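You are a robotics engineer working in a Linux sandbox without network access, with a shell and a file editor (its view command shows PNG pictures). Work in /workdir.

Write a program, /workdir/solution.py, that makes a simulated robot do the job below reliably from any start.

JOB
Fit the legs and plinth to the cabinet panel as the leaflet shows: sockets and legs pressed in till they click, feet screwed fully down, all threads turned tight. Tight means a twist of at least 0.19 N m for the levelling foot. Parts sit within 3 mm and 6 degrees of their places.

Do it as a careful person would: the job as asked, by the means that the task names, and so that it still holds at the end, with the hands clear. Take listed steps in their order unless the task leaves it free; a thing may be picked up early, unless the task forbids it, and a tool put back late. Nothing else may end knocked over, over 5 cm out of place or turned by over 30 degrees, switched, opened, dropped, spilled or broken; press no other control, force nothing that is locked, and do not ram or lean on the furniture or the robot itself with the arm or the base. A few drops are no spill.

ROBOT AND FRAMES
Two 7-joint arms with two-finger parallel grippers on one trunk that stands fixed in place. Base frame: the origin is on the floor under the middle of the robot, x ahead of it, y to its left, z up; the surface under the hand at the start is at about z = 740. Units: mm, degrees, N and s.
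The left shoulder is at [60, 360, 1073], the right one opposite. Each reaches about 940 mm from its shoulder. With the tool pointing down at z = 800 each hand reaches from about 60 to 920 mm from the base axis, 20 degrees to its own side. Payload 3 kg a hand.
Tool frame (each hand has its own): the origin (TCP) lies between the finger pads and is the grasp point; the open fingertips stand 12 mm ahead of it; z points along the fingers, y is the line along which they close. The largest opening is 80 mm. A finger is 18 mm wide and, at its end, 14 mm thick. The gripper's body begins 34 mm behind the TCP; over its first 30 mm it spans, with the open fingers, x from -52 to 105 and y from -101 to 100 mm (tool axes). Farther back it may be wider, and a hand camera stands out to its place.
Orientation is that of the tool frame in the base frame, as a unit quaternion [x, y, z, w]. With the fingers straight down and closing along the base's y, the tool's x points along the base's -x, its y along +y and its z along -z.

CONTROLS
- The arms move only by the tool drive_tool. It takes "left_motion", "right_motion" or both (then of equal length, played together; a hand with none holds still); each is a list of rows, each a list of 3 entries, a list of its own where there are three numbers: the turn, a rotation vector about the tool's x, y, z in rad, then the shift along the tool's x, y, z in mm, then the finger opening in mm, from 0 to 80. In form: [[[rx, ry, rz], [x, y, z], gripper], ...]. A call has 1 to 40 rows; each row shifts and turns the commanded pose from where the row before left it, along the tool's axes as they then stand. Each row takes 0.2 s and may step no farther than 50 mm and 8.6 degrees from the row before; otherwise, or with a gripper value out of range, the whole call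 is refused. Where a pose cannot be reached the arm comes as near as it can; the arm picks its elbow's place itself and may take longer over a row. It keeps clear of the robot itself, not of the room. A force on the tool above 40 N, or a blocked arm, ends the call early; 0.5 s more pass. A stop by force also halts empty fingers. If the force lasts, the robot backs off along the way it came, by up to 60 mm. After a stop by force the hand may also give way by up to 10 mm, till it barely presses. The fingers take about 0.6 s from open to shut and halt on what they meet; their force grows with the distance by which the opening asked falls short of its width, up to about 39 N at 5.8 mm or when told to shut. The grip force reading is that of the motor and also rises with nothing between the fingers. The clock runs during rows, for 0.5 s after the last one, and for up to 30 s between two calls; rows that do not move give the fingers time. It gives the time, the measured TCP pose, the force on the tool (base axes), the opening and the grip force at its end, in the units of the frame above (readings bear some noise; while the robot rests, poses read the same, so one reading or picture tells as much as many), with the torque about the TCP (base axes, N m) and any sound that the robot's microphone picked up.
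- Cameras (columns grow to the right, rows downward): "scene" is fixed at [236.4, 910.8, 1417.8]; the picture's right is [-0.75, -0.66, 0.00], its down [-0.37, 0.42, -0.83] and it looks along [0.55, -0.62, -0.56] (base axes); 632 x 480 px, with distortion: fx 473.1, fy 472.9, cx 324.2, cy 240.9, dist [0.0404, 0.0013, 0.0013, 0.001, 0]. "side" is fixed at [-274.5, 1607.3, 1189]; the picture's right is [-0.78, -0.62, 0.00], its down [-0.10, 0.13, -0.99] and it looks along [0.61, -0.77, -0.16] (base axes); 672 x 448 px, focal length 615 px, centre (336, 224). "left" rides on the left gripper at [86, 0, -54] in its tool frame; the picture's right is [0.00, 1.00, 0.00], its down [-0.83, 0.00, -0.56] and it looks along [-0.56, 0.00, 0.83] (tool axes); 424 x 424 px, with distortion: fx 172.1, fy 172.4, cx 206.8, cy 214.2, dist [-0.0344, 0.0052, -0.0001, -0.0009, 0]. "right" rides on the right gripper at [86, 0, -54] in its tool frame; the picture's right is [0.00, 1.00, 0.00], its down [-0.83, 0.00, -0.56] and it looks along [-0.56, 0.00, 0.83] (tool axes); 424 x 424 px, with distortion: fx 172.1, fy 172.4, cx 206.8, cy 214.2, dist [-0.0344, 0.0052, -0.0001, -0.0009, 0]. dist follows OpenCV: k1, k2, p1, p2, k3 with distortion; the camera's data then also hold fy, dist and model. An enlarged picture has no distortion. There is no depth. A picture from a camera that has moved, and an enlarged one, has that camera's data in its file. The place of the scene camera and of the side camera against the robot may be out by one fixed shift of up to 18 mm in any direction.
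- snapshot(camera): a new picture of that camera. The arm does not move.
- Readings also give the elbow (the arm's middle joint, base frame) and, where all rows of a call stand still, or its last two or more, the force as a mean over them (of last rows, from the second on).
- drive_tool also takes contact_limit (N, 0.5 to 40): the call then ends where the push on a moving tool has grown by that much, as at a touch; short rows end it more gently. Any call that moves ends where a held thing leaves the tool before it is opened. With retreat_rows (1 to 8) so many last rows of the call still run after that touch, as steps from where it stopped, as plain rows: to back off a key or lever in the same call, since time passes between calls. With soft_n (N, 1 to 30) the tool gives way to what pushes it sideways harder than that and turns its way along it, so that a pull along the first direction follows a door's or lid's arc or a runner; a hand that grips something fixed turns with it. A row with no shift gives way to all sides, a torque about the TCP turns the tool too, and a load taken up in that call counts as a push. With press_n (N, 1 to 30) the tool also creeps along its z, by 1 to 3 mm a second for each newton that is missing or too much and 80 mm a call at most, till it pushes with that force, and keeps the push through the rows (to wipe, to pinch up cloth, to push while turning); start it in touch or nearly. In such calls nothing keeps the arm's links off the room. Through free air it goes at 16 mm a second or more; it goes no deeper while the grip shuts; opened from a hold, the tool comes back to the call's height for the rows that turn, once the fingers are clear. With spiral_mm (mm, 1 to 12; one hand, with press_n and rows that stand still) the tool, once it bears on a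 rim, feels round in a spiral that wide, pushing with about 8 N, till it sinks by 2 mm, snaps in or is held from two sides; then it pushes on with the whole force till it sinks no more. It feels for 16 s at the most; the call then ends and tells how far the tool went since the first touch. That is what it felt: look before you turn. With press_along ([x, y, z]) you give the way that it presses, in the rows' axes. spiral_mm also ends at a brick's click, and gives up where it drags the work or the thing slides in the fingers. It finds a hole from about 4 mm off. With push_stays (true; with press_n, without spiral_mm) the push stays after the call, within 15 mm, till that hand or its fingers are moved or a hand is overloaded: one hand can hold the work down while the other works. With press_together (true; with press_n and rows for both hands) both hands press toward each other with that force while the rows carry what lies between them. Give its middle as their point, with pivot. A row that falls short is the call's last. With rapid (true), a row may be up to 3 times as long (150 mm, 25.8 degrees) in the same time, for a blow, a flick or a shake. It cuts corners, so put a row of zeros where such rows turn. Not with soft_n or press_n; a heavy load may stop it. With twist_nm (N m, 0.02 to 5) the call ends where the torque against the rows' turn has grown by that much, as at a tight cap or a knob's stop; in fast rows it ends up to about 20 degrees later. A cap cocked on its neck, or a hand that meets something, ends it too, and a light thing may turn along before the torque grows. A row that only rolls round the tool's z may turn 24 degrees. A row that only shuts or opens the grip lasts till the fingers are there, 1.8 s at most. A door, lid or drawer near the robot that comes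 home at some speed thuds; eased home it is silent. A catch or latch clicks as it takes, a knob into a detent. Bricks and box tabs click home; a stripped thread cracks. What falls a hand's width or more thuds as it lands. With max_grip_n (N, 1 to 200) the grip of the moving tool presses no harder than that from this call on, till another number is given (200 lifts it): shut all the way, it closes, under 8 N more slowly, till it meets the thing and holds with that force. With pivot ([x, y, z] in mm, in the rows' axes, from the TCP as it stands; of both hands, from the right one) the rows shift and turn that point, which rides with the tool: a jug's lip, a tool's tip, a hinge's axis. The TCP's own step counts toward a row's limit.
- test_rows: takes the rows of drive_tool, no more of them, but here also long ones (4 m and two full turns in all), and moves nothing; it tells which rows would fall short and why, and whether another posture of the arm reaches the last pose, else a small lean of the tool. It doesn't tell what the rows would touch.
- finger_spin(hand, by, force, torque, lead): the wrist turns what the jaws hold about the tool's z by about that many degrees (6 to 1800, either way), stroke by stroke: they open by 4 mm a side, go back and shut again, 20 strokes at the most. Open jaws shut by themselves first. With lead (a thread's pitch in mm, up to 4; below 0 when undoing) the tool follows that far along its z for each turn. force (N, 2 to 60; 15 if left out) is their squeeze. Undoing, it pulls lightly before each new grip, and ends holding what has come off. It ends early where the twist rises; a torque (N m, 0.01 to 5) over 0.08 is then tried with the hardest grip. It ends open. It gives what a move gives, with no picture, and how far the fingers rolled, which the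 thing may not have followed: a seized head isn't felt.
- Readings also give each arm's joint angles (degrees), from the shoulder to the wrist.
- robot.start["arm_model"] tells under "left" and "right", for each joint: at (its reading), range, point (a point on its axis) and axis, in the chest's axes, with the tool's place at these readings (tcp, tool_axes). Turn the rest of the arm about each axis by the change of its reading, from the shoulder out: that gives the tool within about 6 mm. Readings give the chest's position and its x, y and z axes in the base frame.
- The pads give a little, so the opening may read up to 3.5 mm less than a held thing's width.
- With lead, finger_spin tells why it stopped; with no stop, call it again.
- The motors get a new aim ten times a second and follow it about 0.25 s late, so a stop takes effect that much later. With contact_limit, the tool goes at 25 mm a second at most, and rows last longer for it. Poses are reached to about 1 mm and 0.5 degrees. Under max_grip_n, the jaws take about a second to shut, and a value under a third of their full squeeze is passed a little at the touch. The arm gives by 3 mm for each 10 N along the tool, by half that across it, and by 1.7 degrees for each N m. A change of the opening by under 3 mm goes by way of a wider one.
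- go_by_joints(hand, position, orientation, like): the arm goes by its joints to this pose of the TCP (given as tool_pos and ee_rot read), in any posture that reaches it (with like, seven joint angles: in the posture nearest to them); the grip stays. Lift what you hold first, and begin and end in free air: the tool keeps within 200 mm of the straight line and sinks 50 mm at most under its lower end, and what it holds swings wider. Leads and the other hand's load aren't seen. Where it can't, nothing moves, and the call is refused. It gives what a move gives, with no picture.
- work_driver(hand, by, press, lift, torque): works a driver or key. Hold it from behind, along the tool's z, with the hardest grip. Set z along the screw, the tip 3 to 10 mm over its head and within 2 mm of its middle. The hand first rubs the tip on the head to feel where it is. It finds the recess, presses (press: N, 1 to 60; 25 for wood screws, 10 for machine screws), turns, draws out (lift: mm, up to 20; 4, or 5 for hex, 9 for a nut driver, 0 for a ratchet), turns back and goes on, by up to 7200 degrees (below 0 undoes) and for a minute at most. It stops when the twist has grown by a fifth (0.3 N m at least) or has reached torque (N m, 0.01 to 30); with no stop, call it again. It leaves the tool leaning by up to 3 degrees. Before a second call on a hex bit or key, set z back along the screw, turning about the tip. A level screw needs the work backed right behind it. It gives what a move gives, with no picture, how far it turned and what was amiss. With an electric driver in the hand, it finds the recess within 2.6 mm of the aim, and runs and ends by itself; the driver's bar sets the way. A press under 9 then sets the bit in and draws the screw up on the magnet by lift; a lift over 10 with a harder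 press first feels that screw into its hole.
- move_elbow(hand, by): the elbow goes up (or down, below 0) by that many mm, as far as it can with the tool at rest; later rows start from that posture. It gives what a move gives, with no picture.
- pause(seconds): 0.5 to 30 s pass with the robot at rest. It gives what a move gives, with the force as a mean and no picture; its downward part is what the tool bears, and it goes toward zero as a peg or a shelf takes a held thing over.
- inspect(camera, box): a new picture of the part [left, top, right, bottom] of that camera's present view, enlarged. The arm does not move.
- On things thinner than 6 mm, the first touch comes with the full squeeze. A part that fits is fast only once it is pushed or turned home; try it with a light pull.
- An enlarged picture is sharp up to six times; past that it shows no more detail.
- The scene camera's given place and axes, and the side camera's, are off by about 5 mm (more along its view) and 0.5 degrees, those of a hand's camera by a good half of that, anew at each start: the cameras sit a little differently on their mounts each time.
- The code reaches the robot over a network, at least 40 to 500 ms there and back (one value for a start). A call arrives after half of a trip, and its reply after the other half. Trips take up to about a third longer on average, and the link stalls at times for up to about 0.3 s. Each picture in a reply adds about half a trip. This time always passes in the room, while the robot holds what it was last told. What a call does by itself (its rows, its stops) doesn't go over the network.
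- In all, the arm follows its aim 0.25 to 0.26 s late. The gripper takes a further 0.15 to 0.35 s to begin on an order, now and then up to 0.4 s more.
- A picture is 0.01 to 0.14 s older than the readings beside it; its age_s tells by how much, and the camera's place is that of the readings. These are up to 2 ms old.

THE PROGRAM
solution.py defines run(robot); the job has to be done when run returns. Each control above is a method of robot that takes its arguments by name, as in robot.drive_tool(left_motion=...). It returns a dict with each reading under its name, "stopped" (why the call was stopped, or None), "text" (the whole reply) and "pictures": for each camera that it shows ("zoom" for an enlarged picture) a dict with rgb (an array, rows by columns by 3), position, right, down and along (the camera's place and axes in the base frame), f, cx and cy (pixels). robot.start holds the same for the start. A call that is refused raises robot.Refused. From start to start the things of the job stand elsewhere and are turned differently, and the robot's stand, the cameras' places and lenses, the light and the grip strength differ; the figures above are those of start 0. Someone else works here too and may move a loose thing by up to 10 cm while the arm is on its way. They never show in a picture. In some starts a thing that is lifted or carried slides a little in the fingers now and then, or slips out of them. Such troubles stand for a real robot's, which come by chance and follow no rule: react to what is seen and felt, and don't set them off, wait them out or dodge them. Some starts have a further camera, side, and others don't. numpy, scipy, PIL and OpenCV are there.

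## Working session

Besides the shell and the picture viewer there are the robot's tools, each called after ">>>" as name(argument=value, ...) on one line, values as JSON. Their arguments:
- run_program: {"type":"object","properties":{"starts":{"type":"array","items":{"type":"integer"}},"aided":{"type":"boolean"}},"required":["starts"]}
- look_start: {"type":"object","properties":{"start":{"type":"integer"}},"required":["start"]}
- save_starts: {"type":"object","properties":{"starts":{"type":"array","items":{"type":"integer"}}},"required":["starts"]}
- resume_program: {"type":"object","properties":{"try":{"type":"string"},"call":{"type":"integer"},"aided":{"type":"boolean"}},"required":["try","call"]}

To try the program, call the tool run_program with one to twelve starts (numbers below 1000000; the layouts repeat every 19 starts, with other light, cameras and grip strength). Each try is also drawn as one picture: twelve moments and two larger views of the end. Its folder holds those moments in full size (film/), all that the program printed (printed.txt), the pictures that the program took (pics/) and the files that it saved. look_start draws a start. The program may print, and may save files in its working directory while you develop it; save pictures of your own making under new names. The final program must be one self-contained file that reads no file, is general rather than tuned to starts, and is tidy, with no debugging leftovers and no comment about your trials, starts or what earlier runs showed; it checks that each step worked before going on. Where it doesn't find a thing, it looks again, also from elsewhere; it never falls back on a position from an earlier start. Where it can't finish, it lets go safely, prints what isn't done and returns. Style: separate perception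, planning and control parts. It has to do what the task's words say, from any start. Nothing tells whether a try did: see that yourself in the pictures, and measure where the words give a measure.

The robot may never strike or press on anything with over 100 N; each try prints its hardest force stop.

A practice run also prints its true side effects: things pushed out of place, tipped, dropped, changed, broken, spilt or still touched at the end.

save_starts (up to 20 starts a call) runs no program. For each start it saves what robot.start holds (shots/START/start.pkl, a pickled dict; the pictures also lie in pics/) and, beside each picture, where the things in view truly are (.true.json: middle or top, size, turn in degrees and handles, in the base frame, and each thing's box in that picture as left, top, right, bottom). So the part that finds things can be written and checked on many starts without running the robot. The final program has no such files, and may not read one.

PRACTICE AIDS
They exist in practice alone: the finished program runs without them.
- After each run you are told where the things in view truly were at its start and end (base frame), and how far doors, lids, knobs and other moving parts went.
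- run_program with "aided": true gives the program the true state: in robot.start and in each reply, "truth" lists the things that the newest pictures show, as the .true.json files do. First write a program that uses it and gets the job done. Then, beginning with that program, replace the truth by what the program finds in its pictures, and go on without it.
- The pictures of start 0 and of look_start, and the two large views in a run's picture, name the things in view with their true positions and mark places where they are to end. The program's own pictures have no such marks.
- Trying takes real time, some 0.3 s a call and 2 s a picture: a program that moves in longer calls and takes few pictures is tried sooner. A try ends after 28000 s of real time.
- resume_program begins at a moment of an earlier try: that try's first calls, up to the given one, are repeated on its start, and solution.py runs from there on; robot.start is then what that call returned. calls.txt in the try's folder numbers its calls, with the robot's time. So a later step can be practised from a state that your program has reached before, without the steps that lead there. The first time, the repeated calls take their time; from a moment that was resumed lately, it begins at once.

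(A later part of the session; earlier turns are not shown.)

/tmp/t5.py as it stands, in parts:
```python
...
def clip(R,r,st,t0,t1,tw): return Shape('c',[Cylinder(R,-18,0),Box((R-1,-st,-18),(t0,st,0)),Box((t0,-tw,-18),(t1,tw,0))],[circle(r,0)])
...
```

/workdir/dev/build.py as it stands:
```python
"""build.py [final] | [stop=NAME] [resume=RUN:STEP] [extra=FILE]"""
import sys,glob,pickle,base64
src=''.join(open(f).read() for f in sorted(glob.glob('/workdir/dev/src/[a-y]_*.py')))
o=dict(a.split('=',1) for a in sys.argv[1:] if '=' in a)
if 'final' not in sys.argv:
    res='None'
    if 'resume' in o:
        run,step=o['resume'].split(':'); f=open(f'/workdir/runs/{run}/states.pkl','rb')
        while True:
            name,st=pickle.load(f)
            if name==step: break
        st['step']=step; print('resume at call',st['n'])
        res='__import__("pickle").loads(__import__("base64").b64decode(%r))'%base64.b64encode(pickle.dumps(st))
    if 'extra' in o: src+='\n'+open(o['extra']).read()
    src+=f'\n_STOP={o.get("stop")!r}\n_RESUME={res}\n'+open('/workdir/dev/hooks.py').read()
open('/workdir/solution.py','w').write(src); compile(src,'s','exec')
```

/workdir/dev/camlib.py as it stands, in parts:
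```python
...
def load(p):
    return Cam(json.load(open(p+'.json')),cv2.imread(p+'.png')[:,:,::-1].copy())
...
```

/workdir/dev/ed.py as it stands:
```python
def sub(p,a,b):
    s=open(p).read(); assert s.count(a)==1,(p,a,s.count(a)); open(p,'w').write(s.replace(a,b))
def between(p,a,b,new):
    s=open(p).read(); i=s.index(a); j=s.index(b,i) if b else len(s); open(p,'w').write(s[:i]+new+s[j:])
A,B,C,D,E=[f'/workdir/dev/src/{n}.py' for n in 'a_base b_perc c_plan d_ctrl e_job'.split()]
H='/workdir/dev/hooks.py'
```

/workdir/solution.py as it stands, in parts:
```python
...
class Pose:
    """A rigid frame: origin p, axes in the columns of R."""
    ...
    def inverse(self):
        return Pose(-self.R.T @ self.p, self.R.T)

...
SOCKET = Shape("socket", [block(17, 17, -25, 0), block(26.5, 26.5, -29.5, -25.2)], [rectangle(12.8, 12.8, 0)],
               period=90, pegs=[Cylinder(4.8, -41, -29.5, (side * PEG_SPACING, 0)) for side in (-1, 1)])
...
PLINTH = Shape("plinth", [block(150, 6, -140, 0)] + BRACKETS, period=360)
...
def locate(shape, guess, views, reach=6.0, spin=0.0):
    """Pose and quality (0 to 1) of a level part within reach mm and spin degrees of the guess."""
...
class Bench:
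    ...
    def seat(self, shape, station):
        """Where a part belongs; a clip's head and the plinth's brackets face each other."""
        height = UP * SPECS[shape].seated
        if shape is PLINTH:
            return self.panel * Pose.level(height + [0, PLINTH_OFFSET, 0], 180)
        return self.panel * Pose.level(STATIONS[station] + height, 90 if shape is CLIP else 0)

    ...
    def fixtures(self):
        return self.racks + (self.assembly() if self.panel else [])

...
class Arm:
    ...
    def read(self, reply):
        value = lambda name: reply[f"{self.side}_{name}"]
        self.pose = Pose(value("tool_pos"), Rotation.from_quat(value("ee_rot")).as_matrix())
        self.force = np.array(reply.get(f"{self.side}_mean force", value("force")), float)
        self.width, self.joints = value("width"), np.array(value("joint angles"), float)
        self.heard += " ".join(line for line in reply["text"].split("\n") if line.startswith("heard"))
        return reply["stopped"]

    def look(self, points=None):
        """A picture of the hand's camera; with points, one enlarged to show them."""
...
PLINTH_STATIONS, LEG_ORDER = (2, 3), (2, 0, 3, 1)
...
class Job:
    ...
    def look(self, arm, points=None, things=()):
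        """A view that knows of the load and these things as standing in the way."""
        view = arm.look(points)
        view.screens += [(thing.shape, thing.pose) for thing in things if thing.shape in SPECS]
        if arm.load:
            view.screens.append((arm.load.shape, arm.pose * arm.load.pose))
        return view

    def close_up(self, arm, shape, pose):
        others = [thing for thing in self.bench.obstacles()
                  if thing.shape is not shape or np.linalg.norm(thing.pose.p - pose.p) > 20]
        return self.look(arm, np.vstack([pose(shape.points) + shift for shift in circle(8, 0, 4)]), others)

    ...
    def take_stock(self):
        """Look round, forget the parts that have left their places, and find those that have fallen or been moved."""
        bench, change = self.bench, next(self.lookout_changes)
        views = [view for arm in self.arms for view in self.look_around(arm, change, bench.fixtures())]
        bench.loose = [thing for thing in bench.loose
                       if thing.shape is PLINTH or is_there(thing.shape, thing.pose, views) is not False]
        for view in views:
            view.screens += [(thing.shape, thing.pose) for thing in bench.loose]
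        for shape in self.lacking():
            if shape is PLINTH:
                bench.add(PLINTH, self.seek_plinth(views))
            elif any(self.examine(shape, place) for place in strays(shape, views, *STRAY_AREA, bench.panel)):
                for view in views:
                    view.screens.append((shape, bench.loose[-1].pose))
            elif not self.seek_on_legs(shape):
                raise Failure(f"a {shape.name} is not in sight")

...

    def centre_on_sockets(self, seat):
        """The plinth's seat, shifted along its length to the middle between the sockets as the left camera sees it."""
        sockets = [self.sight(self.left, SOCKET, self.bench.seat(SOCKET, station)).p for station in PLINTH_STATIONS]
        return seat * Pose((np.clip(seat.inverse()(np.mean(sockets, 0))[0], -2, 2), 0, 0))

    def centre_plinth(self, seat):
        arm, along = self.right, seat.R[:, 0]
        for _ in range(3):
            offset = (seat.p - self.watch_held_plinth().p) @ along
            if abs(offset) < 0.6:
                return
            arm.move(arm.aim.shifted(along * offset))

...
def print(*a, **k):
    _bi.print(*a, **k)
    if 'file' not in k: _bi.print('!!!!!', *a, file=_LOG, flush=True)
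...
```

```bash
cd /workdir; cat > /tmp/e4.py <<'EOF'
exec(open('/workdir/dev/ed.py').read())
between(E,'    def centre_on_sockets(self, seat):','    def centre_plinth','''    def centre_on_sockets(self, seat):
        """The plinth's seat, drawn along its length toward the middle of the sockets, as the rings have some play."""
        guesses = [self.bench.seat(SOCKET, station) for station in PLINTH_STATIONS]
        sockets = [locate(SOCKET, guess, [self.close_up(self.left, SOCKET, guess)], 8)[0].p for guess in guesses]
        return seat * Pose((np.clip(seat.inverse()(np.mean(sockets, 0))[0] / 2, -1, 1), 0, 0))

''')
sub(E,'''        bench.loose = [thing for thing in bench.loose
                       if thing.shape is PLINTH''','''        views.append(self.look(self.left, None, bench.fixtures()))
        bench.loose = [thing for thing in bench.loose
                       if thing.shape is PLINTH''')
EOF
python /tmp/e4.py; python dev/build.py final; cp solution.py dev/final_v2.py; awk 'length>120' solution.py | wc -l; wc solution.py; grep -n "open(\|truth\|pickle" solution.py
cat > dev/judge.py <<'EOF'
"""judge.py: paste 'truly, at the end' lines on stdin -> errors against the frame fitted to the panel and sockets"""
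import sys,re,numpy as np
ST=np.array([[-105.0,-80],[105,-80],[-105,62],[105,62]])
def judge(line):
    T=[(n.strip(),np.array(eval(c)),float(y)) for n,c,y in re.findall(r'([a-z ]+) middle (\[.*?\]), turned (\S+) degrees',line)]
    pan=next(t for t in T if 'panel' in t[0]); S=np.array([t[1][:2] for t in T if 'socket' in t[0]])
    best=None
    for yaw in pan[2]+np.arange(-.6,.61,.05):
        c,s=np.cos(np.radians(yaw)),np.sin(np.radians(yaw)); R=np.array([[c,-s],[s,c]])
        L=(S-pan[1][:2])@R; d=L-ST[np.linalg.norm(L[:,None]-ST,axis=2).argmin(1)]; o=np.clip(d.sum(0)/5,-.5,.5)
        e=((d-o)**2).sum()
        if best is None or e<best[0]: best=e,R,o,yaw
    _,R,o,yaw=best; out=[]
    for k,pl,z,per in (('socket',ST,767.7,90),('tube',ST,830,90),('clip',ST[2:]+[0,8],797,360),('foot',ST,885.5,0),('cabinet plinth',np.array([[0,102.]]),828,360)):
        Q=[t for t in T if k in t[0]]
        e=[np.hypot(np.linalg.norm((t[1][:2]-pan[1][:2])@R-o-pl,axis=1).min(),t[1][2]-z) for t in Q]
        a=[abs((t[2]-yaw-90+per/2)%per-per/2) for t in Q] if per else [0]
        out.append(f'{k.split()[-1]} {len(Q)}x {max(e):.1f}mm {max(a):.0f}deg')
    return ' | '.join(out)
if __name__=='__main__':
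    for l in sys.stdin:
        if 'middle' in l: print(judge(l))
EOF
```

```text
0
  2209  12225 105137 solution.py
```

>>> run_program(starts=[1000,1001,1002,1003,1004,1005,1006,1007,1008,1009], aided=false)

```text
start 1000: the program ran to its end; ended at 1861 s after 587 calls; force stops 0; side effects: none; picture: runs/034_start1000/film.png
truly, at the start (base frame, mm): cabinet bottom panel middle [795.0, 231.0, 749.0], turned -90.0 degrees; plinth clip middle [604.0, 92.0, 749.0], turned -90.0 degrees; plinth clip middle [606.0, -17.0, 749.0], turned -93.0 degrees; cabinet plinth middle [732.0, -207.0, 816.0], turned -90.0 degrees; leg socket middle [611.0, 430.0, 767.0], turned -90.0 degrees; leg tube middle [613.0, 530.0, 806.0], turned -90.0 degrees; levelling foot middle [705.0, -19.0, 762.0], turned -91.0 degrees; leg socket middle [695.0, 430.0, 767.0], turned -90.0 degrees; leg tube middle [689.0, 530.0, 806.0], turned -90.0 degrees; levelling foot middle [713.0, -123.0, 762.0], turned -111.0 degrees; leg socket middle [779.0, 430.0, 767.0], turned -90.0 degrees; leg tube middle [765.0, 530.0, 806.0], turned -90.0 degrees; levelling foot middle [842.0, 23.0, 762.0], turned -93.0 degrees; leg socket middle [863.0, 430.0, 767.0], turned -90.0 degrees; leg tube middle [841.0, 530.0, 806.0], turned -90.0 degrees; levelling foot middle [873.0, -63.0, 762.0], turned -86.0 degrees
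truly, at the end (base frame, mm): cabinet bottom panel middle [693.0, 196.0, 749.0], turned 179.0 degrees; plinth clip middle [587.0, 128.0, 797.0], turned -91.0 degrees; plinth clip middle [798.0, 126.0, 797.0], turned -91.0 degrees; cabinet plinth middle [692.0, 95.0, 828.0], turned -91.0 degrees; leg socket middle [589.0, 278.0, 768.0], turned -1.0 degrees; leg tube middle [798.0, 133.0, 830.0], turned -91.0 degrees; levelling foot middle [799.0, 275.0, 885.0], turned -53.0 degrees; leg socket middle [799.0, 275.0, 768.0], turned 179.0 degrees; leg tube middle [799.0, 275.0, 830.0], turned -91.0 degrees; levelling foot middle [587.0, 136.0, 886.0], turned -44.0 degrees; leg socket middle [798.0, 133.0, 768.0], turned -1.0 degrees; leg tube middle [587.0, 136.0, 830.0], turned -91.0 degrees; levelling foot middle [798.0, 133.0, 886.0], turned -116.0 degrees; leg socket middle [588.0, 136.0, 768.0], turned 179.0 degrees; leg tube middle [590.0, 278.0, 830.0], turned -90.0 degrees; levelling foot middle [590.0, 279.0, 886.0], turned -54.0 degrees
moving the panel: the clip slipped out of the fingers
socket 3: the socket slipped out of the fingers
All parts are fitted.

start 1001: the program ran to its end; ended at 1825 s after 579 calls; force stops 0; side effects: none; picture: runs/034_start1001/film.png
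truly, at the start (base frame, mm): cabinet bottom panel middle [762.0, 216.0, 749.0], turned -85.0 degrees; plinth clip middle [605.0, -16.0, 749.0], turned -84.0 degrees; plinth clip middle [599.0, -135.0, 749.0], turned -78.0 degrees; cabinet plinth middle [732.0, -207.0, 816.0], turned -90.0 degrees; leg socket middle [611.0, 430.0, 767.0], turned -90.0 degrees; leg tube middle [613.0, 530.0, 806.0], turned -90.0 degrees; levelling foot middle [710.0, -21.0, 762.0], turned -101.0 degrees; leg socket middle [695.0, 430.0, 767.0], turned -90.0 degrees; leg tube middle [689.0, 530.0, 806.0], turned -90.0 degrees; levelling foot middle [700.0, -132.0, 762.0], turned -111.0 degrees; leg socket middle [779.0, 430.0, 767.0], turned -90.0 degrees; leg tube middle [765.0, 530.0, 806.0], turned -90.0 degrees; levelling foot middle [869.0, 2.0, 762.0], turned -112.0 degrees; leg socket middle [863.0, 430.0, 767.0], turned -90.0 degrees; leg tube middle [841.0, 530.0, 806.0], turned -90.0 degrees; levelling foot middle [803.0, -144.0, 762.0], turned -116.0 degrees
truly, at the end (base frame, mm): cabinet bottom panel middle [692.0, 197.0, 749.0], turned 180.0 degrees; plinth clip middle [797.0, 128.0, 797.0], turned -90.0 degrees; plinth clip middle [588.0, 128.0, 798.0], turned -92.0 degrees; cabinet plinth middle [691.0, 96.0, 828.0], turned -90.0 degrees; leg socket middle [587.0, 278.0, 768.0], turned 0.0 degrees; leg tube middle [797.0, 135.0, 830.0], turned -90.0 degrees; levelling foot middle [797.0, 135.0, 886.0], turned -64.0 degrees; leg socket middle [797.0, 277.0, 768.0], turned 180.0 degrees; leg tube middle [797.0, 277.0, 830.0], turned -90.0 degrees; levelling foot middle [797.0, 277.0, 886.0], turned -59.0 degrees; leg socket middle [797.0, 135.0, 768.0], turned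 180.0 degrees; leg tube middle [589.0, 136.0, 830.0], turned -90.0 degrees; levelling foot middle [590.0, 136.0, 886.0], turned -108.0 degrees; leg socket middle [587.0, 136.0, 768.0], turned 180.0 degrees; leg tube middle [587.0, 278.0, 830.0], turned -90.0 degrees; levelling foot middle [588.0, 277.0, 886.0], turned -130.0 degrees
foot 1: the foot is not where it was expected
foot 2: the foot slipped out of the fingers
All parts are fitted.

start 1002: the program ran to its end; ended at 1902 s after 644 calls; force stops 0; side effects: none; picture: runs/034_start1002/film.png
truly, at the start (base frame, mm): cabinet bottom panel middle [797.0, 216.0, 749.0], turned -93.0 degrees; plinth clip middle [595.0, -13.0, 749.0], turned -115.0 degrees; plinth clip middle [644.0, -128.0, 749.0], turned -87.0 degrees; cabinet plinth middle [732.0, -207.0, 816.0], turned -90.0 degrees; leg socket middle [611.0, 430.0, 767.0], turned -90.0 degrees; leg tube middle [613.0, 530.0, 806.0], turned -90.0 degrees; levelling foot middle [700.0, -38.0, 762.0], turned -105.0 degrees; leg socket middle [695.0, 430.0, 767.0], turned -90.0 degrees; leg tube middle [689.0, 530.0, 806.0], turned -90.0 degrees; levelling foot middle [716.0, -115.0, 762.0], turned -91.0 degrees; leg socket middle [779.0, 430.0, 767.0], turned -90.0 degrees; leg tube middle [765.0, 530.0, 806.0], turned -90.0 degrees; levelling foot middle [816.0, -35.0, 762.0], turned -102.0 degrees; leg socket middle [863.0, 430.0, 767.0], turned -90.0 degrees; leg tube middle [841.0, 530.0, 806.0], turned -90.0 degrees; levelling foot middle [810.0, -124.0, 762.0], turned -96.0 degrees
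truly, at the end (base frame, mm): cabinet bottom panel middle [688.0, 194.0, 749.0], turned 179.0 degrees; plinth clip middle [793.0, 123.0, 797.0], turned -90.0 degrees; plinth clip middle [582.0, 126.0, 797.0], turned -90.0 degrees; cabinet plinth middle [729.0, -419.0, 749.0], turned 89.0 degrees; leg socket middle [585.0, 276.0, 768.0], turned -1.0 degrees; leg tube middle [793.0, 131.0, 830.0], turned -91.0 degrees; levelling foot middle [793.0, 131.0, 885.0], turned -68.0 degrees; leg socket middle [795.0, 273.0, 768.0], turned 179.0 degrees; leg tube middle [795.0, 273.0, 830.0], turned -90.0 degrees; levelling foot middle [795.0, 272.0, 886.0], turned -75.0 degrees; leg socket middle [793.0, 131.0, 768.0], turned 179.0 degrees; leg tube middle [582.0, 134.0, 830.0], turned -91.0 degrees; levelling foot middle [582.0, 134.0, 885.0], turned -69.0 degrees; leg socket middle [583.0, 134.0, 768.0], turned 179.0 degrees; leg tube middle [584.0, 276.0, 830.0], turned -91.0 degrees; levelling foot middle [584.0, 276.0, 886.0], turned -59.0 degrees
socket 3: the socket slipped out of the fingers
the plinth: the fingers did not close on the plinth
the plinth: the plinth is not where it was expected
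the plinth: the plinth is not in sight
the plinth: the plinth is not where it was expected
the plinth: the fingers did not close on the plinth
the plinth: the plinth is not in sight
Not done: the plinth

start 1003: the program ran to its end; ended at 1544 s after 499 calls; force stops 0; side effects: none; picture: runs/034_start1003/film.png
truly, at the start (base frame, mm): cabinet bottom panel middle [775.0, 194.0, 749.0], turned -77.0 degrees; plinth clip middle [595.0, -29.0, 749.0], turned -94.0 degrees; plinth clip middle [614.0, -126.0, 749.0], turned -100.0 degrees; cabinet plinth middle [732.0, -207.0, 816.0], turned -90.0 degrees; leg socket middle [611.0, 430.0, 767.0], turned -90.0 degrees; leg tube middle [613.0, 530.0, 806.0], turned -90.0 degrees; levelling foot middle [680.0, -28.0, 762.0], turned -95.0 degrees; leg socket middle [695.0, 430.0, 767.0], turned -90.0 degrees; leg tube middle [689.0, 530.0, 806.0], turned -90.0 degrees; levelling foot middle [698.0, -112.0, 762.0], turned -83.0 degrees; leg socket middle [779.0, 430.0, 767.0], turned -90.0 degrees; leg tube middle [765.0, 530.0, 806.0], turned -90.0 degrees; levelling foot middle [805.0, -35.0, 762.0], turned -70.0 degrees; leg socket middle [863.0, 430.0, 767.0], turned -90.0 degrees; leg tube middle [841.0, 530.0, 806.0], turned -90.0 degrees; levelling foot middle [892.0, -73.0, 762.0], turned -119.0 degrees
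truly, at the end (base frame, mm): cabinet bottom panel middle [693.0, 194.0, 749.0], turned 178.0 degrees; plinth clip middle [796.0, 122.0, 797.0], turned -91.0 degrees; plinth clip middle [586.0, 127.0, 797.0], turned -92.0 degrees; cabinet plinth middle [690.0, 92.0, 828.0], turned -91.0 degrees; leg socket middle [590.0, 277.0, 768.0], turned -2.0 degrees; leg tube middle [797.0, 129.0, 830.0], turned -91.0 degrees; levelling foot middle [797.0, 129.0, 885.0], turned -60.0 degrees; leg socket middle [800.0, 271.0, 768.0], turned 178.0 degrees; leg tube middle [800.0, 271.0, 830.0], turned -93.0 degrees; levelling foot middle [800.0, 271.0, 886.0], turned -48.0 degrees; leg socket middle [796.0, 129.0, 768.0], turned 178.0 degrees; leg tube middle [587.0, 134.0, 830.0], turned -91.0 degrees; levelling foot middle [587.0, 134.0, 886.0], turned -79.0 degrees; leg socket middle [587.0, 135.0, 768.0], turned 178.0 degrees; leg tube middle [590.0, 276.0, 830.0], turned -91.0 degrees; levelling foot middle [589.0, 276.0, 886.0], turned -83.0 degrees
foot 4: the foot is not where it was expected
All parts are fitted.

start 1004: the program ran to its end; ended at 1473 s after 519 calls; force stops 0; side effects: none; picture: runs/034_start1004/film.png
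truly, at the start (base frame, mm): cabinet bottom panel middle [741.0, 190.0, 749.0], turned -98.0 degrees; plinth clip middle [578.0, -42.0, 749.0], turned -87.0 degrees; plinth clip middle [599.0, -135.0, 749.0], turned -77.0 degrees; cabinet plinth middle [732.0, -207.0, 816.0], turned -90.0 degrees; leg socket middle [611.0, 430.0, 767.0], turned -90.0 degrees; leg tube middle [613.0, 530.0, 806.0], turned -90.0 degrees; levelling foot middle [706.0, -34.0, 762.0], turned -66.0 degrees; leg socket middle [695.0, 430.0, 767.0], turned -90.0 degrees; leg tube middle [689.0, 530.0, 806.0], turned -90.0 degrees; levelling foot middle [706.0, -124.0, 762.0], turned -72.0 degrees; leg socket middle [779.0, 430.0, 767.0], turned -90.0 degrees; leg tube middle [765.0, 530.0, 806.0], turned -90.0 degrees; levelling foot middle [871.0, -28.0, 762.0], turned -118.0 degrees; leg socket middle [863.0, 430.0, 767.0], turned -90.0 degrees; leg tube middle [841.0, 530.0, 806.0], turned -90.0 degrees; levelling foot middle [862.0, -135.0, 762.0], turned -96.0 degrees
truly, at the end (base frame, mm): cabinet bottom panel middle [685.0, 206.0, 749.0], turned -174.0 degrees; plinth clip middle [797.0, 147.0, 797.0], turned -84.0 degrees; plinth clip middle [588.0, 127.0, 797.0], turned -84.0 degrees; cabinet plinth middle [696.0, 105.0, 828.0], turned -84.0 degrees; leg socket middle [587.0, 134.0, 768.0], turned 6.0 degrees; leg tube middle [796.0, 155.0, 830.0], turned -84.0 degrees; levelling foot middle [796.0, 155.0, 885.0], turned -9.0 degrees; leg socket middle [782.0, 296.0, 768.0], turned -174.0 degrees; leg tube middle [782.0, 296.0, 830.0], turned -85.0 degrees; levelling foot middle [782.0, 296.0, 885.0], turned 1.0 degrees; leg socket middle [573.0, 275.0, 768.0], turned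 -174.0 degrees; leg tube middle [587.0, 134.0, 830.0], turned -85.0 degrees; levelling foot middle [587.0, 134.0, 885.0], turned -77.0 degrees; leg socket middle [796.0, 155.0, 768.0], turned -174.0 degrees; leg tube middle [573.0, 275.0, 830.0], turned -84.0 degrees; levelling foot middle [573.0, 275.0, 885.0], turned -54.0 degrees
All parts are fitted.

start 1005: the program ran to its end; ended at 1480 s after 498 calls; force stops 0; side effects: none; picture: runs/034_start1005/film.png
truly, at the start (base frame, mm): cabinet bottom panel middle [762.0, 203.0, 749.0], turned -107.0 degrees; plinth clip middle [746.0, -109.0, 749.0], turned -90.0 degrees; plinth clip middle [593.0, -96.0, 749.0], turned -104.0 degrees; cabinet plinth middle [732.0, -207.0, 816.0], turned -90.0 degrees; leg socket middle [611.0, 430.0, 767.0], turned -90.0 degrees; leg tube middle [613.0, 530.0, 806.0], turned -90.0 degrees; levelling foot middle [680.0, -20.0, 762.0], turned -89.0 degrees; leg socket middle [695.0, 430.0, 767.0], turned -90.0 degrees; leg tube middle [689.0, 530.0, 806.0], turned -90.0 degrees; levelling foot middle [678.0, -142.0, 762.0], turned -96.0 degrees; leg socket middle [779.0, 430.0, 767.0], turned -90.0 degrees; leg tube middle [765.0, 530.0, 806.0], turned -90.0 degrees; levelling foot middle [833.0, -30.0, 762.0], turned -101.0 degrees; leg socket middle [863.0, 430.0, 767.0], turned -90.0 degrees; leg tube middle [841.0, 530.0, 806.0], turned -90.0 degrees; levelling foot middle [877.0, -125.0, 762.0], turned -85.0 degrees
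truly, at the end (base frame, mm): cabinet bottom panel middle [696.0, 192.0, 749.0], turned 177.0 degrees; plinth clip middle [587.0, 129.0, 797.0], turned -95.0 degrees; plinth clip middle [797.0, 116.0, 797.0], turned -95.0 degrees; cabinet plinth middle [689.0, 90.0, 828.0], turned -94.0 degrees; leg socket middle [588.0, 136.0, 768.0], turned 177.0 degrees; leg tube middle [798.0, 123.0, 830.0], turned -93.0 degrees; levelling foot middle [799.0, 123.0, 886.0], turned -55.0 degrees; leg socket middle [806.0, 265.0, 768.0], turned 177.0 degrees; leg tube middle [806.0, 265.0, 830.0], turned -93.0 degrees; levelling foot middle [806.0, 265.0, 885.0], turned -19.0 degrees; leg socket middle [597.0, 278.0, 768.0], turned 177.0 degrees; leg tube middle [588.0, 136.0, 830.0], turned -94.0 degrees; levelling foot middle [588.0, 136.0, 885.0], turned -52.0 degrees; leg socket middle [798.0, 123.0, 768.0], turned 177.0 degrees; leg tube middle [596.0, 278.0, 830.0], turned -93.0 degrees; levelling foot middle [596.0, 278.0, 885.0], turned -36.0 degrees
All parts are fitted.

start 1006: the program ran to its end; ended at 1640 s after 502 calls; force stops 0; side effects: none; picture: runs/034_start1006/film.png
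truly, at the start (base frame, mm): cabinet bottom panel middle [748.0, 188.0, 749.0], turned -81.0 degrees; plinth clip middle [619.0, -47.0, 749.0], turned -96.0 degrees; plinth clip middle [579.0, -147.0, 749.0], turned -98.0 degrees; cabinet plinth middle [732.0, -207.0, 816.0], turned -90.0 degrees; leg socket middle [611.0, 430.0, 767.0], turned -90.0 degrees; leg tube middle [613.0, 530.0, 806.0], turned -90.0 degrees; levelling foot middle [708.0, -34.0, 762.0], turned -72.0 degrees; leg socket middle [695.0, 430.0, 767.0], turned -90.0 degrees; leg tube middle [689.0, 530.0, 806.0], turned -90.0 degrees; levelling foot middle [690.0, -122.0, 762.0], turned -99.0 degrees; leg socket middle [779.0, 430.0, 767.0], turned -90.0 degrees; leg tube middle [765.0, 530.0, 806.0], turned -90.0 degrees; levelling foot middle [823.0, -27.0, 762.0], turned -86.0 degrees; leg socket middle [863.0, 430.0, 767.0], turned -90.0 degrees; leg tube middle [841.0, 530.0, 806.0], turned -90.0 degrees; levelling foot middle [789.0, -122.0, 762.0], turned -66.0 degrees
truly, at the end (base frame, mm): cabinet bottom panel middle [690.0, 193.0, 749.0], turned -179.0 degrees; plinth clip middle [795.0, 125.0, 797.0], turned -89.0 degrees; plinth clip middle [586.0, 122.0, 797.0], turned -89.0 degrees; cabinet plinth middle [691.0, 91.0, 828.0], turned -89.0 degrees; leg socket middle [795.0, 132.0, 768.0], turned 1.0 degrees; leg tube middle [795.0, 132.0, 830.0], turned -89.0 degrees; levelling foot middle [795.0, 132.0, 885.0], turned -22.0 degrees; leg socket middle [794.0, 274.0, 768.0], turned -179.0 degrees; leg tube middle [794.0, 274.0, 830.0], turned -88.0 degrees; levelling foot middle [794.0, 274.0, 885.0], turned -65.0 degrees; leg socket middle [584.0, 272.0, 768.0], turned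 -179.0 degrees; leg tube middle [586.0, 130.0, 830.0], turned -89.0 degrees; levelling foot middle [585.0, 130.0, 885.0], turned -47.0 degrees; leg socket middle [586.0, 130.0, 768.0], turned -179.0 degrees; leg tube middle [584.0, 272.0, 830.0], turned -90.0 degrees; levelling foot middle [585.0, 272.0, 886.0], turned 3.0 degrees
All parts are fitted.

start 1007: the program ran to its end; ended at 1492 s after 506 calls; force stops 1, the hardest at 40 N; side effects: none; picture: runs/034_start1007/film.png
truly, at the start (base frame, mm): cabinet bottom panel middle [765.0, 187.0, 749.0], turned -80.0 degrees; plinth clip middle [579.0, -23.0, 749.0], turned -91.0 degrees; plinth clip middle [586.0, -149.0, 749.0], turned -93.0 degrees; cabinet plinth middle [732.0, -207.0, 816.0], turned -90.0 degrees; leg socket middle [611.0, 430.0, 767.0], turned -90.0 degrees; leg tube middle [613.0, 530.0, 806.0], turned -90.0 degrees; levelling foot middle [697.0, -37.0, 762.0], turned -77.0 degrees; leg socket middle [695.0, 430.0, 767.0], turned -90.0 degrees; leg tube middle [689.0, 530.0, 806.0], turned -90.0 degrees; levelling foot middle [711.0, -141.0, 762.0], turned -85.0 degrees; leg socket middle [779.0, 430.0, 767.0], turned -90.0 degrees; leg tube middle [765.0, 530.0, 806.0], turned -90.0 degrees; levelling foot middle [842.0, -39.0, 762.0], turned -101.0 degrees; leg socket middle [863.0, 430.0, 767.0], turned -90.0 degrees; leg tube middle [841.0, 530.0, 806.0], turned -90.0 degrees; levelling foot middle [821.0, -125.0, 762.0], turned -77.0 degrees
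truly, at the end (base frame, mm): cabinet bottom panel middle [687.0, 195.0, 749.0], turned 180.0 degrees; plinth clip middle [791.0, 125.0, 797.0], turned -89.0 degrees; plinth clip middle [582.0, 126.0, 797.0], turned -90.0 degrees; cabinet plinth middle [686.0, 93.0, 828.0], turned -90.0 degrees; leg socket middle [791.0, 132.0, 768.0], turned 0.0 degrees; leg tube middle [791.0, 132.0, 830.0], turned -90.0 degrees; levelling foot middle [790.0, 132.0, 886.0], turned -39.0 degrees; leg socket middle [793.0, 274.0, 768.0], turned 180.0 degrees; leg tube middle [793.0, 274.0, 830.0], turned -90.0 degrees; levelling foot middle [793.0, 274.0, 885.0], turned 10.0 degrees; leg socket middle [583.0, 276.0, 768.0], turned 180.0 degrees; leg tube middle [582.0, 134.0, 830.0], turned -91.0 degrees; levelling foot middle [582.0, 133.0, 885.0], turned -65.0 degrees; leg socket middle [582.0, 134.0, 768.0], turned 180.0 degrees; leg tube middle [583.0, 276.0, 830.0], turned -91.0 degrees; levelling foot middle [583.0, 276.0, 885.0], turned -13.0 degrees
All parts are fitted.

start 1008: the program ran to its end; ended at 1706 s after 516 calls; force stops 0; side effects: none; picture: runs/034_start1008/film.png
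truly, at the start (base frame, mm): cabinet bottom panel middle [797.0, 197.0, 749.0], turned -83.0 degrees; plinth clip middle [588.0, -37.0, 749.0], turned -70.0 degrees; plinth clip middle [590.0, -133.0, 749.0], turned -101.0 degrees; cabinet plinth middle [732.0, -207.0, 816.0], turned -90.0 degrees; leg socket middle [611.0, 430.0, 767.0], turned -90.0 degrees; leg tube middle [613.0, 530.0, 806.0], turned -90.0 degrees; levelling foot middle [594.0, 101.0, 762.0], turned -82.0 degrees; leg socket middle [695.0, 430.0, 767.0], turned -90.0 degrees; leg tube middle [689.0, 530.0, 806.0], turned -90.0 degrees; levelling foot middle [687.0, -21.0, 762.0], turned -90.0 degrees; leg socket middle [779.0, 430.0, 767.0], turned -90.0 degrees; leg tube middle [765.0, 530.0, 806.0], turned -90.0 degrees; levelling foot middle [816.0, -23.0, 762.0], turned -88.0 degrees; leg socket middle [863.0, 430.0, 767.0], turned -90.0 degrees; leg tube middle [841.0, 530.0, 806.0], turned -90.0 degrees; levelling foot middle [898.0, -105.0, 762.0], turned -127.0 degrees
truly, at the end (base frame, mm): cabinet bottom panel middle [691.0, 196.0, 749.0], turned 179.0 degrees; plinth clip middle [796.0, 126.0, 797.0], turned -91.0 degrees; plinth clip middle [586.0, 128.0, 797.0], turned -92.0 degrees; cabinet plinth middle [691.0, 94.0, 828.0], turned -91.0 degrees; leg socket middle [587.0, 278.0, 768.0], turned -1.0 degrees; leg tube middle [796.0, 134.0, 830.0], turned -90.0 degrees; levelling foot middle [796.0, 134.0, 885.0], turned -109.0 degrees; leg socket middle [797.0, 275.0, 768.0], turned 179.0 degrees; leg tube middle [797.0, 275.0, 830.0], turned -92.0 degrees; levelling foot middle [797.0, 275.0, 885.0], turned -57.0 degrees; leg socket middle [796.0, 133.0, 768.0], turned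 179.0 degrees; leg tube middle [587.0, 136.0, 830.0], turned -89.0 degrees; levelling foot middle [588.0, 136.0, 886.0], turned -53.0 degrees; leg socket middle [586.0, 136.0, 768.0], turned 179.0 degrees; leg tube middle [587.0, 278.0, 830.0], turned -90.0 degrees; levelling foot middle [588.0, 278.0, 885.0], turned -59.0 degrees
All parts are fitted.

start 1009: the program ran to its end; ended at 1436 s after 492 calls; force stops 0; side effects: none; picture: runs/034_start1009/film.png
truly, at the start (base frame, mm): cabinet bottom panel middle [737.0, 215.0, 749.0], turned -97.0 degrees; plinth clip middle [587.0, -17.0, 749.0], turned -76.0 degrees; plinth clip middle [589.0, -142.0, 749.0], turned -101.0 degrees; cabinet plinth middle [732.0, -207.0, 816.0], turned -90.0 degrees; leg socket middle [611.0, 430.0, 767.0], turned -90.0 degrees; leg tube middle [613.0, 530.0, 806.0], turned -90.0 degrees; levelling foot middle [711.0, -35.0, 762.0], turned -125.0 degrees; leg socket middle [695.0, 430.0, 767.0], turned -90.0 degrees; leg tube middle [689.0, 530.0, 806.0], turned -90.0 degrees; levelling foot middle [700.0, -127.0, 762.0], turned -82.0 degrees; leg socket middle [779.0, 430.0, 767.0], turned -90.0 degrees; leg tube middle [765.0, 530.0, 806.0], turned -90.0 degrees; levelling foot middle [791.0, -39.0, 762.0], turned -89.0 degrees; leg socket middle [863.0, 430.0, 767.0], turned -90.0 degrees; leg tube middle [841.0, 530.0, 806.0], turned -90.0 degrees; levelling foot middle [872.0, -106.0, 762.0], turned -117.0 degrees
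truly, at the end (base frame, mm): cabinet bottom panel middle [692.0, 191.0, 749.0], turned 178.0 degrees; plinth clip middle [587.0, -17.0, 749.0], turned -76.0 degrees; plinth clip middle [589.0, -142.0, 749.0], turned -101.0 degrees; cabinet plinth middle [732.0, -358.0, 810.0], turned -90.0 degrees; leg socket middle [585.0, 133.0, 768.0], turned -2.0 degrees; leg tube middle [795.0, 125.0, 830.0], turned -92.0 degrees; levelling foot middle [711.0, -35.0, 762.0], turned -125.0 degrees; leg socket middle [801.0, 267.0, 768.0], turned 178.0 degrees; leg tube middle [800.0, 267.0, 830.0], turned -93.0 degrees; levelling foot middle [700.0, -127.0, 762.0], turned -82.0 degrees; leg socket middle [591.0, 275.0, 767.0], turned 178.0 degrees; leg tube middle [738.0, 434.0, 760.0], turned 175.0 degrees; levelling foot middle [791.0, -39.0, 762.0], turned -89.0 degrees; leg socket middle [795.0, 125.0, 768.0], turned 178.0 degrees; leg tube middle [585.0, 133.0, 830.0], turned -92.0 degrees; levelling foot middle [872.0, -106.0, 762.0], turned -117.0 degrees
socket 2: the socket slipped out of the fingers
socket 2: the socket did not go in
leg 4: the leg slipped out of the fingers
leg 2: no leg can be brought within reach
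leg 2: no leg can be brought within reach
leg 2: no leg can be brought within reach
leg 2: no leg can be brought within reach
leg 2: no leg can be brought within reach
leg 2: no leg can be brought within reach
Not done: leg 2, clip 3, clip 4, foot 3, foot 1, foot 4, foot 2, the plinth
```

```bash
cd /workdir; ls runs/034_start1002/film; grep -n "" runs/034_start1002/calls.txt | sed -n 1,3p | cut -c1-200; ls runs/034_start1002/pics | tail -75 | grep png | tr '\n' ' '; python - <<'EOF'
import cv2
im=cv2.imread('/workdir/runs/034_start1002/film.png'); print(im.shape)
EOF
```

```text
00_0s.png
01_47s.png
02_116s.png
03_162s.png
04_235s.png
05_328s.png
06_490s.png
07_712s.png
08_1079s.png
09_1365s.png
10_1641s.png
11_1902s.png
1:1 0.2 s snapshot
2:2 0.5 s snapshot
3:3 3.6 s drive_tool
603_left.png 605_left.png 607_left.png 609_left.png 612_right.png 614_right.png 616_right.png 617_left.png 621_left.png 623_left.png 625_left.png 627_left.png 631_right.png 633_right.png 635_right.png 636_left.png 639_zoom.png 641_zoom.png 644_zoom.png 649_left.png 651_left.png 653_left.png 655_left.png 658_right.png 660_right.png 662_right.png 663_left.png 667_zoom.png 669_zoom.png 672_zoom.png 682_left.png 684_left.png 686_left.png 688_left.png 691_right.png 693_right.png 695_right.png 696_left.png (1000, 1280, 3)
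```

View /workdir/runs/034_start1002/film.png

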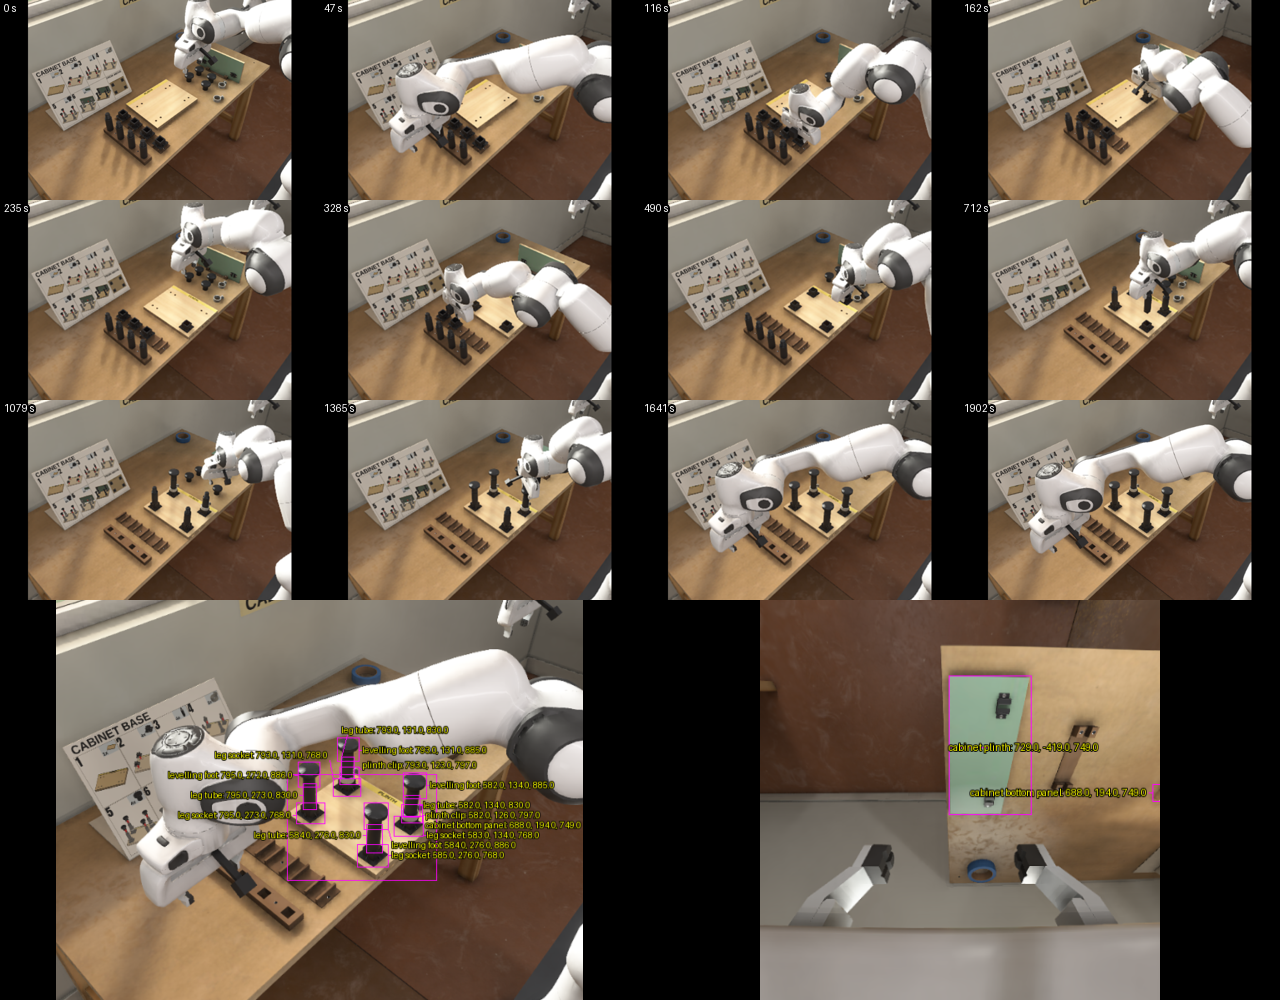

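```bash
cd /workdir; python - <<'EOF'
import glob,json,os,numpy as np
R='runs/034_start1002'
for f in sorted(glob.glob(R+'/pics/*.json'),key=lambda f:int(os.path.basename(f).split('_')[0])):
    d=json.load(open(f)); n=int(os.path.basename(f).split('_')[0])
    if 280<n<620 and d['position'][1]<60: print(os.path.basename(f)[:-5],np.round(d['position']),np.round(d['along'],2),[d[k] for k in d if 'clock' in k or 'time' in k])
EOF
sed -n '300,302p' runs/034_start1002/calls.txt; python - <<'EOF'
import cv2,numpy as np
a=[cv2.imread(f'/workdir/runs/034_start1002/film/{n}.png') for n in ('07_712s','08_1079s')]
print(a[0].shape); cv2.imwrite('/tmp/m.jpg',np.hstack(a))
EOF
```

```text
371_zoom [ 795.    9. 1017.] [ 0.    0.7  -0.72] []
375_zoom [ 648. -211.  986.] [ 0.56 -0.   -0.83] []
382_zoom [ 644. -211.  943.] [ 0.56 -0.   -0.83] []
392_zoom [586. -58. 857.] [ 0.38 -0.42 -0.83] []
399_zoom [586. -56. 832.] [ 0.39 -0.41 -0.83] []
413_zoom [ 586.   11. 1014.] [ 0.    0.7  -0.72] []
415_zoom [629.   5. 885.] [ 0.48 -0.3  -0.82] []
422_zoom [627.   8. 849.] [ 0.48 -0.3  -0.83] []
441_zoom [ 644. -166.  884.] [ 0.46  0.32 -0.83] []
456_zoom [556.   4. 886.] [ 0.46 -0.33 -0.83] []
462_zoom [562.   1. 850.] [ 0.46 -0.33 -0.83] []
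481_zoom [ 735. -106.  872.] [ 0.56  0.44 -0.7 ] []
496_zoom [560.   4. 888.] [ 0.46 -0.33 -0.83] []
503_zoom [561.   2. 850.] [ 0.46 -0.33 -0.83] []
522_zoom [ 737. -169.  884.] [ 0.48  0.3  -0.83] []
536_zoom [581.   0. 884.] [ 0.46 -0.32 -0.83] []
542_zoom [580.  -2. 852.] [ 0.46 -0.32 -0.83] []
561_zoom [ 794.   13. 1016.] [ 0.    0.7  -0.72] []
563_zoom [ 585.   14. 1018.] [ 0.01  0.69 -0.72] []
566_zoom [ 644. -362.  984.] [ 0.56  0.   -0.83] []
585_right [ 578.  -19. 1075.] [ 0.56 -0.   -0.83] []
587_right [ 654. -122. 1072.] [ 0.56 -0.   -0.83] []
589_right [ 534. -131. 1071.] [ 0.56 -0.   -0.83] []
594_zoom [ 788.   10. 1013.] [ 0.02  0.7  -0.72] []
596_zoom [ 580.   16. 1015.] [ 0.02  0.7  -0.72] []
599_zoom [ 629. -349.  988.] [ 0.56  0.01 -0.83] []
612_right [ 614.   -4. 1041.] [ 0.43  0.35 -0.83] []
614_right [ 692. -107. 1047.] [ 0.43  0.36 -0.83] []
616_right [ 576. -113. 1043.] [ 0.43  0.36 -0.83] []
300 716.6 s drive_tool
301 717.8 s drive_tool
302 718.9 s drive_tool
(400, 640, 3)
```

View /tmp/m.jpg

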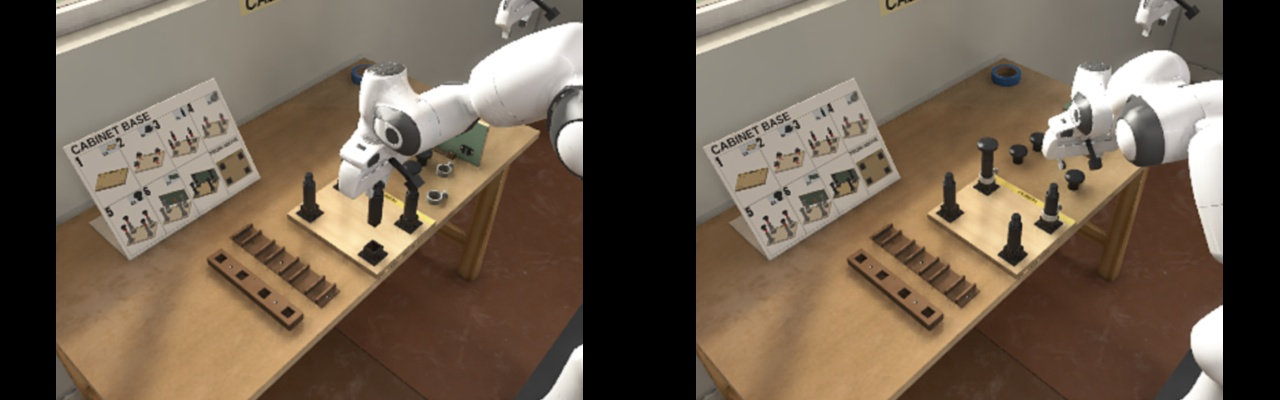

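```bash
cd /workdir; python - <<'EOF'
import cv2,numpy as np
R='/workdir/runs/034_start1002/pics/'
a=[cv2.resize(cv2.imread(R+n+'.png'),(424,424)) for n in ('375_zoom','382_zoom','566_zoom','587_right','599_zoom','614_right')]
cv2.imwrite('/tmp/m.jpg',np.vstack([np.hstack(a[:3]),np.hstack(a[3:])]))
EOF
sed -n '340,400p' runs/034_start1002/calls.txt | tr '\n' ';'
```

```text
340 819.8 s inspect;341 831.3 s drive_tool;342 832.4 s drive_tool;343 833.6 s drive_tool;344 838.1 s drive_tool;345 839.8 s drive_tool;346 841.5 s drive_tool;347 845.1 s drive_tool;348 852.1 s drive_tool;349 852.3 s inspect;350 855.1 s drive_tool;351 856.4 s drive_tool;352 857.5 s drive_tool;353 859.1 s drive_tool;354 861.1 s drive_tool;355 862.5 s drive_tool;356 862.7 s inspect;357 882.6 s drive_tool;358 882.8 s inspect;359 883.3 s inspect;360 885.0 s drive_tool;361 886.4 s drive_tool;362 887.8 s drive_tool;363 888.9 s drive_tool;364 890.0 s drive_tool;365 893.8 s drive_tool;366 895.3 s drive_tool;367 897.0 s drive_tool;368 903.3 s drive_tool;369 903.5 s inspect;370 912.0 s drive_tool;371 912.2 s inspect;372 913.6 s drive_tool;373 914.9 s drive_tool;374 916.0 s drive_tool;375 917.8 s drive_tool;376 919.8 s drive_tool;377 921.1 s drive_tool;378 921.5 s inspect;379 936.3 s drive_tool;380 936.6 s inspect;381 937.1 s inspect;382 938.9 s drive_tool;383 940.0 s drive_tool;384 941.1 s drive_tool;385 942.3 s drive_tool;386 946.2 s drive_tool;387 1020.0 s finger_spin;388 1021.6 s drive_tool;389 1022.9 s drive_tool;390 1024.8 s drive_tool;391 1026.8 s drive_tool;392 1030.4 s drive_tool;393 1032.0 s drive_tool;394 1038.1 s drive_tool;395 1043.4 s drive_tool;396 1043.7 s inspect;397 1045.1 s drive_tool;398 1046.4 s drive_tool;399 1048.2 s drive_tool;400 1050.2 s drive_tool;
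```

View /tmp/m.jpg

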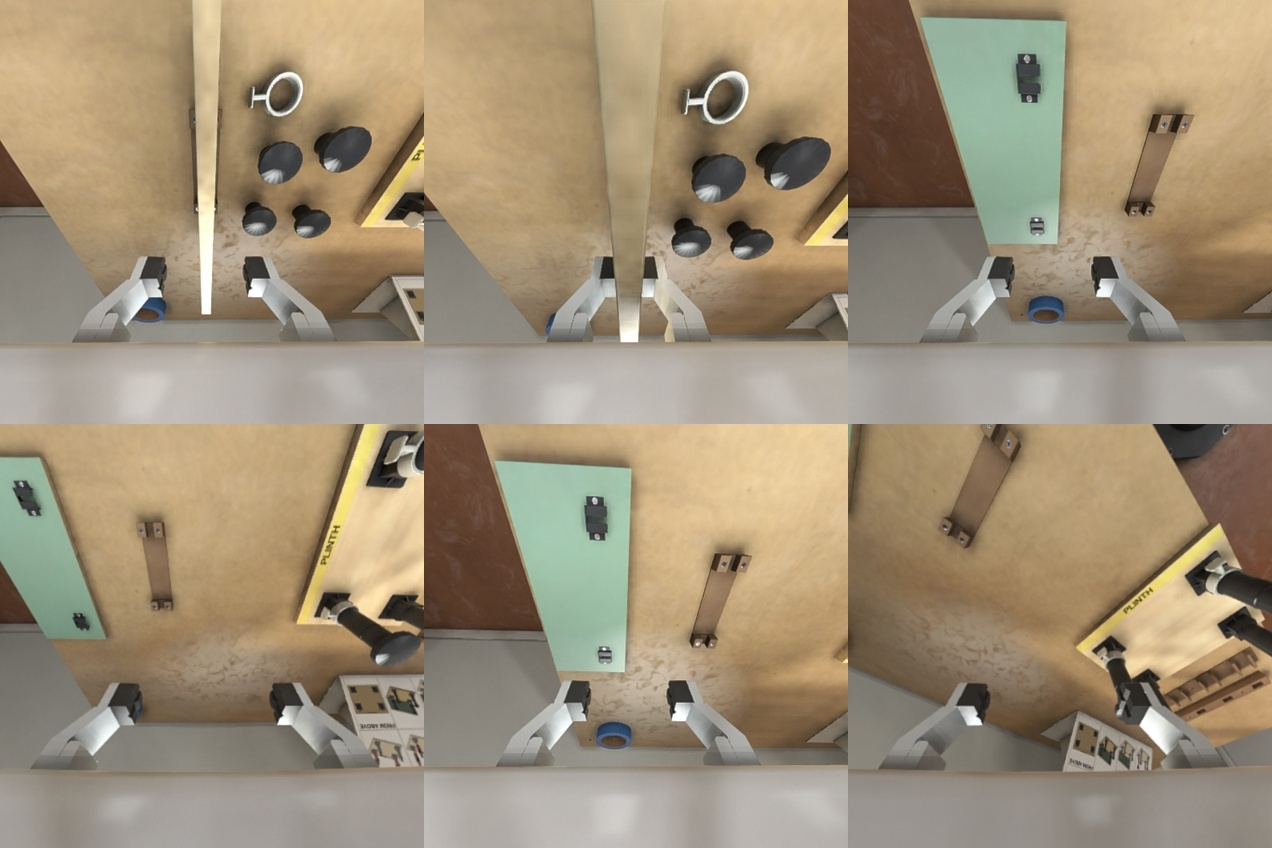

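```bash
cd /workdir; sed -n '326,341p' runs/034_start1002/calls.txt | tr '\n' ';'; cat > solution.py <<'EOF'
def run(robot):
    r = robot.snapshot(camera="right")
    print(r["right_tool_pos"], r["left_tool_pos"], [(t["name"], t["centre"], t["tilt"]) for t in r.get("truth", []) if "plinth" in t["name"]])
EOF
```

```text
326 775.8 s drive_tool;327 777.1 s drive_tool;328 779.1 s drive_tool;329 786.6 s drive_tool;330 786.8 s inspect;331 806.7 s drive_tool;332 810.1 s drive_tool;333 810.3 s inspect;334 812.0 s drive_tool;335 813.4 s drive_tool;336 814.5 s drive_tool;337 816.7 s drive_tool;338 818.2 s drive_tool;339 819.5 s drive_tool;340 819.8 s inspect;341 831.3 s drive_tool;
```

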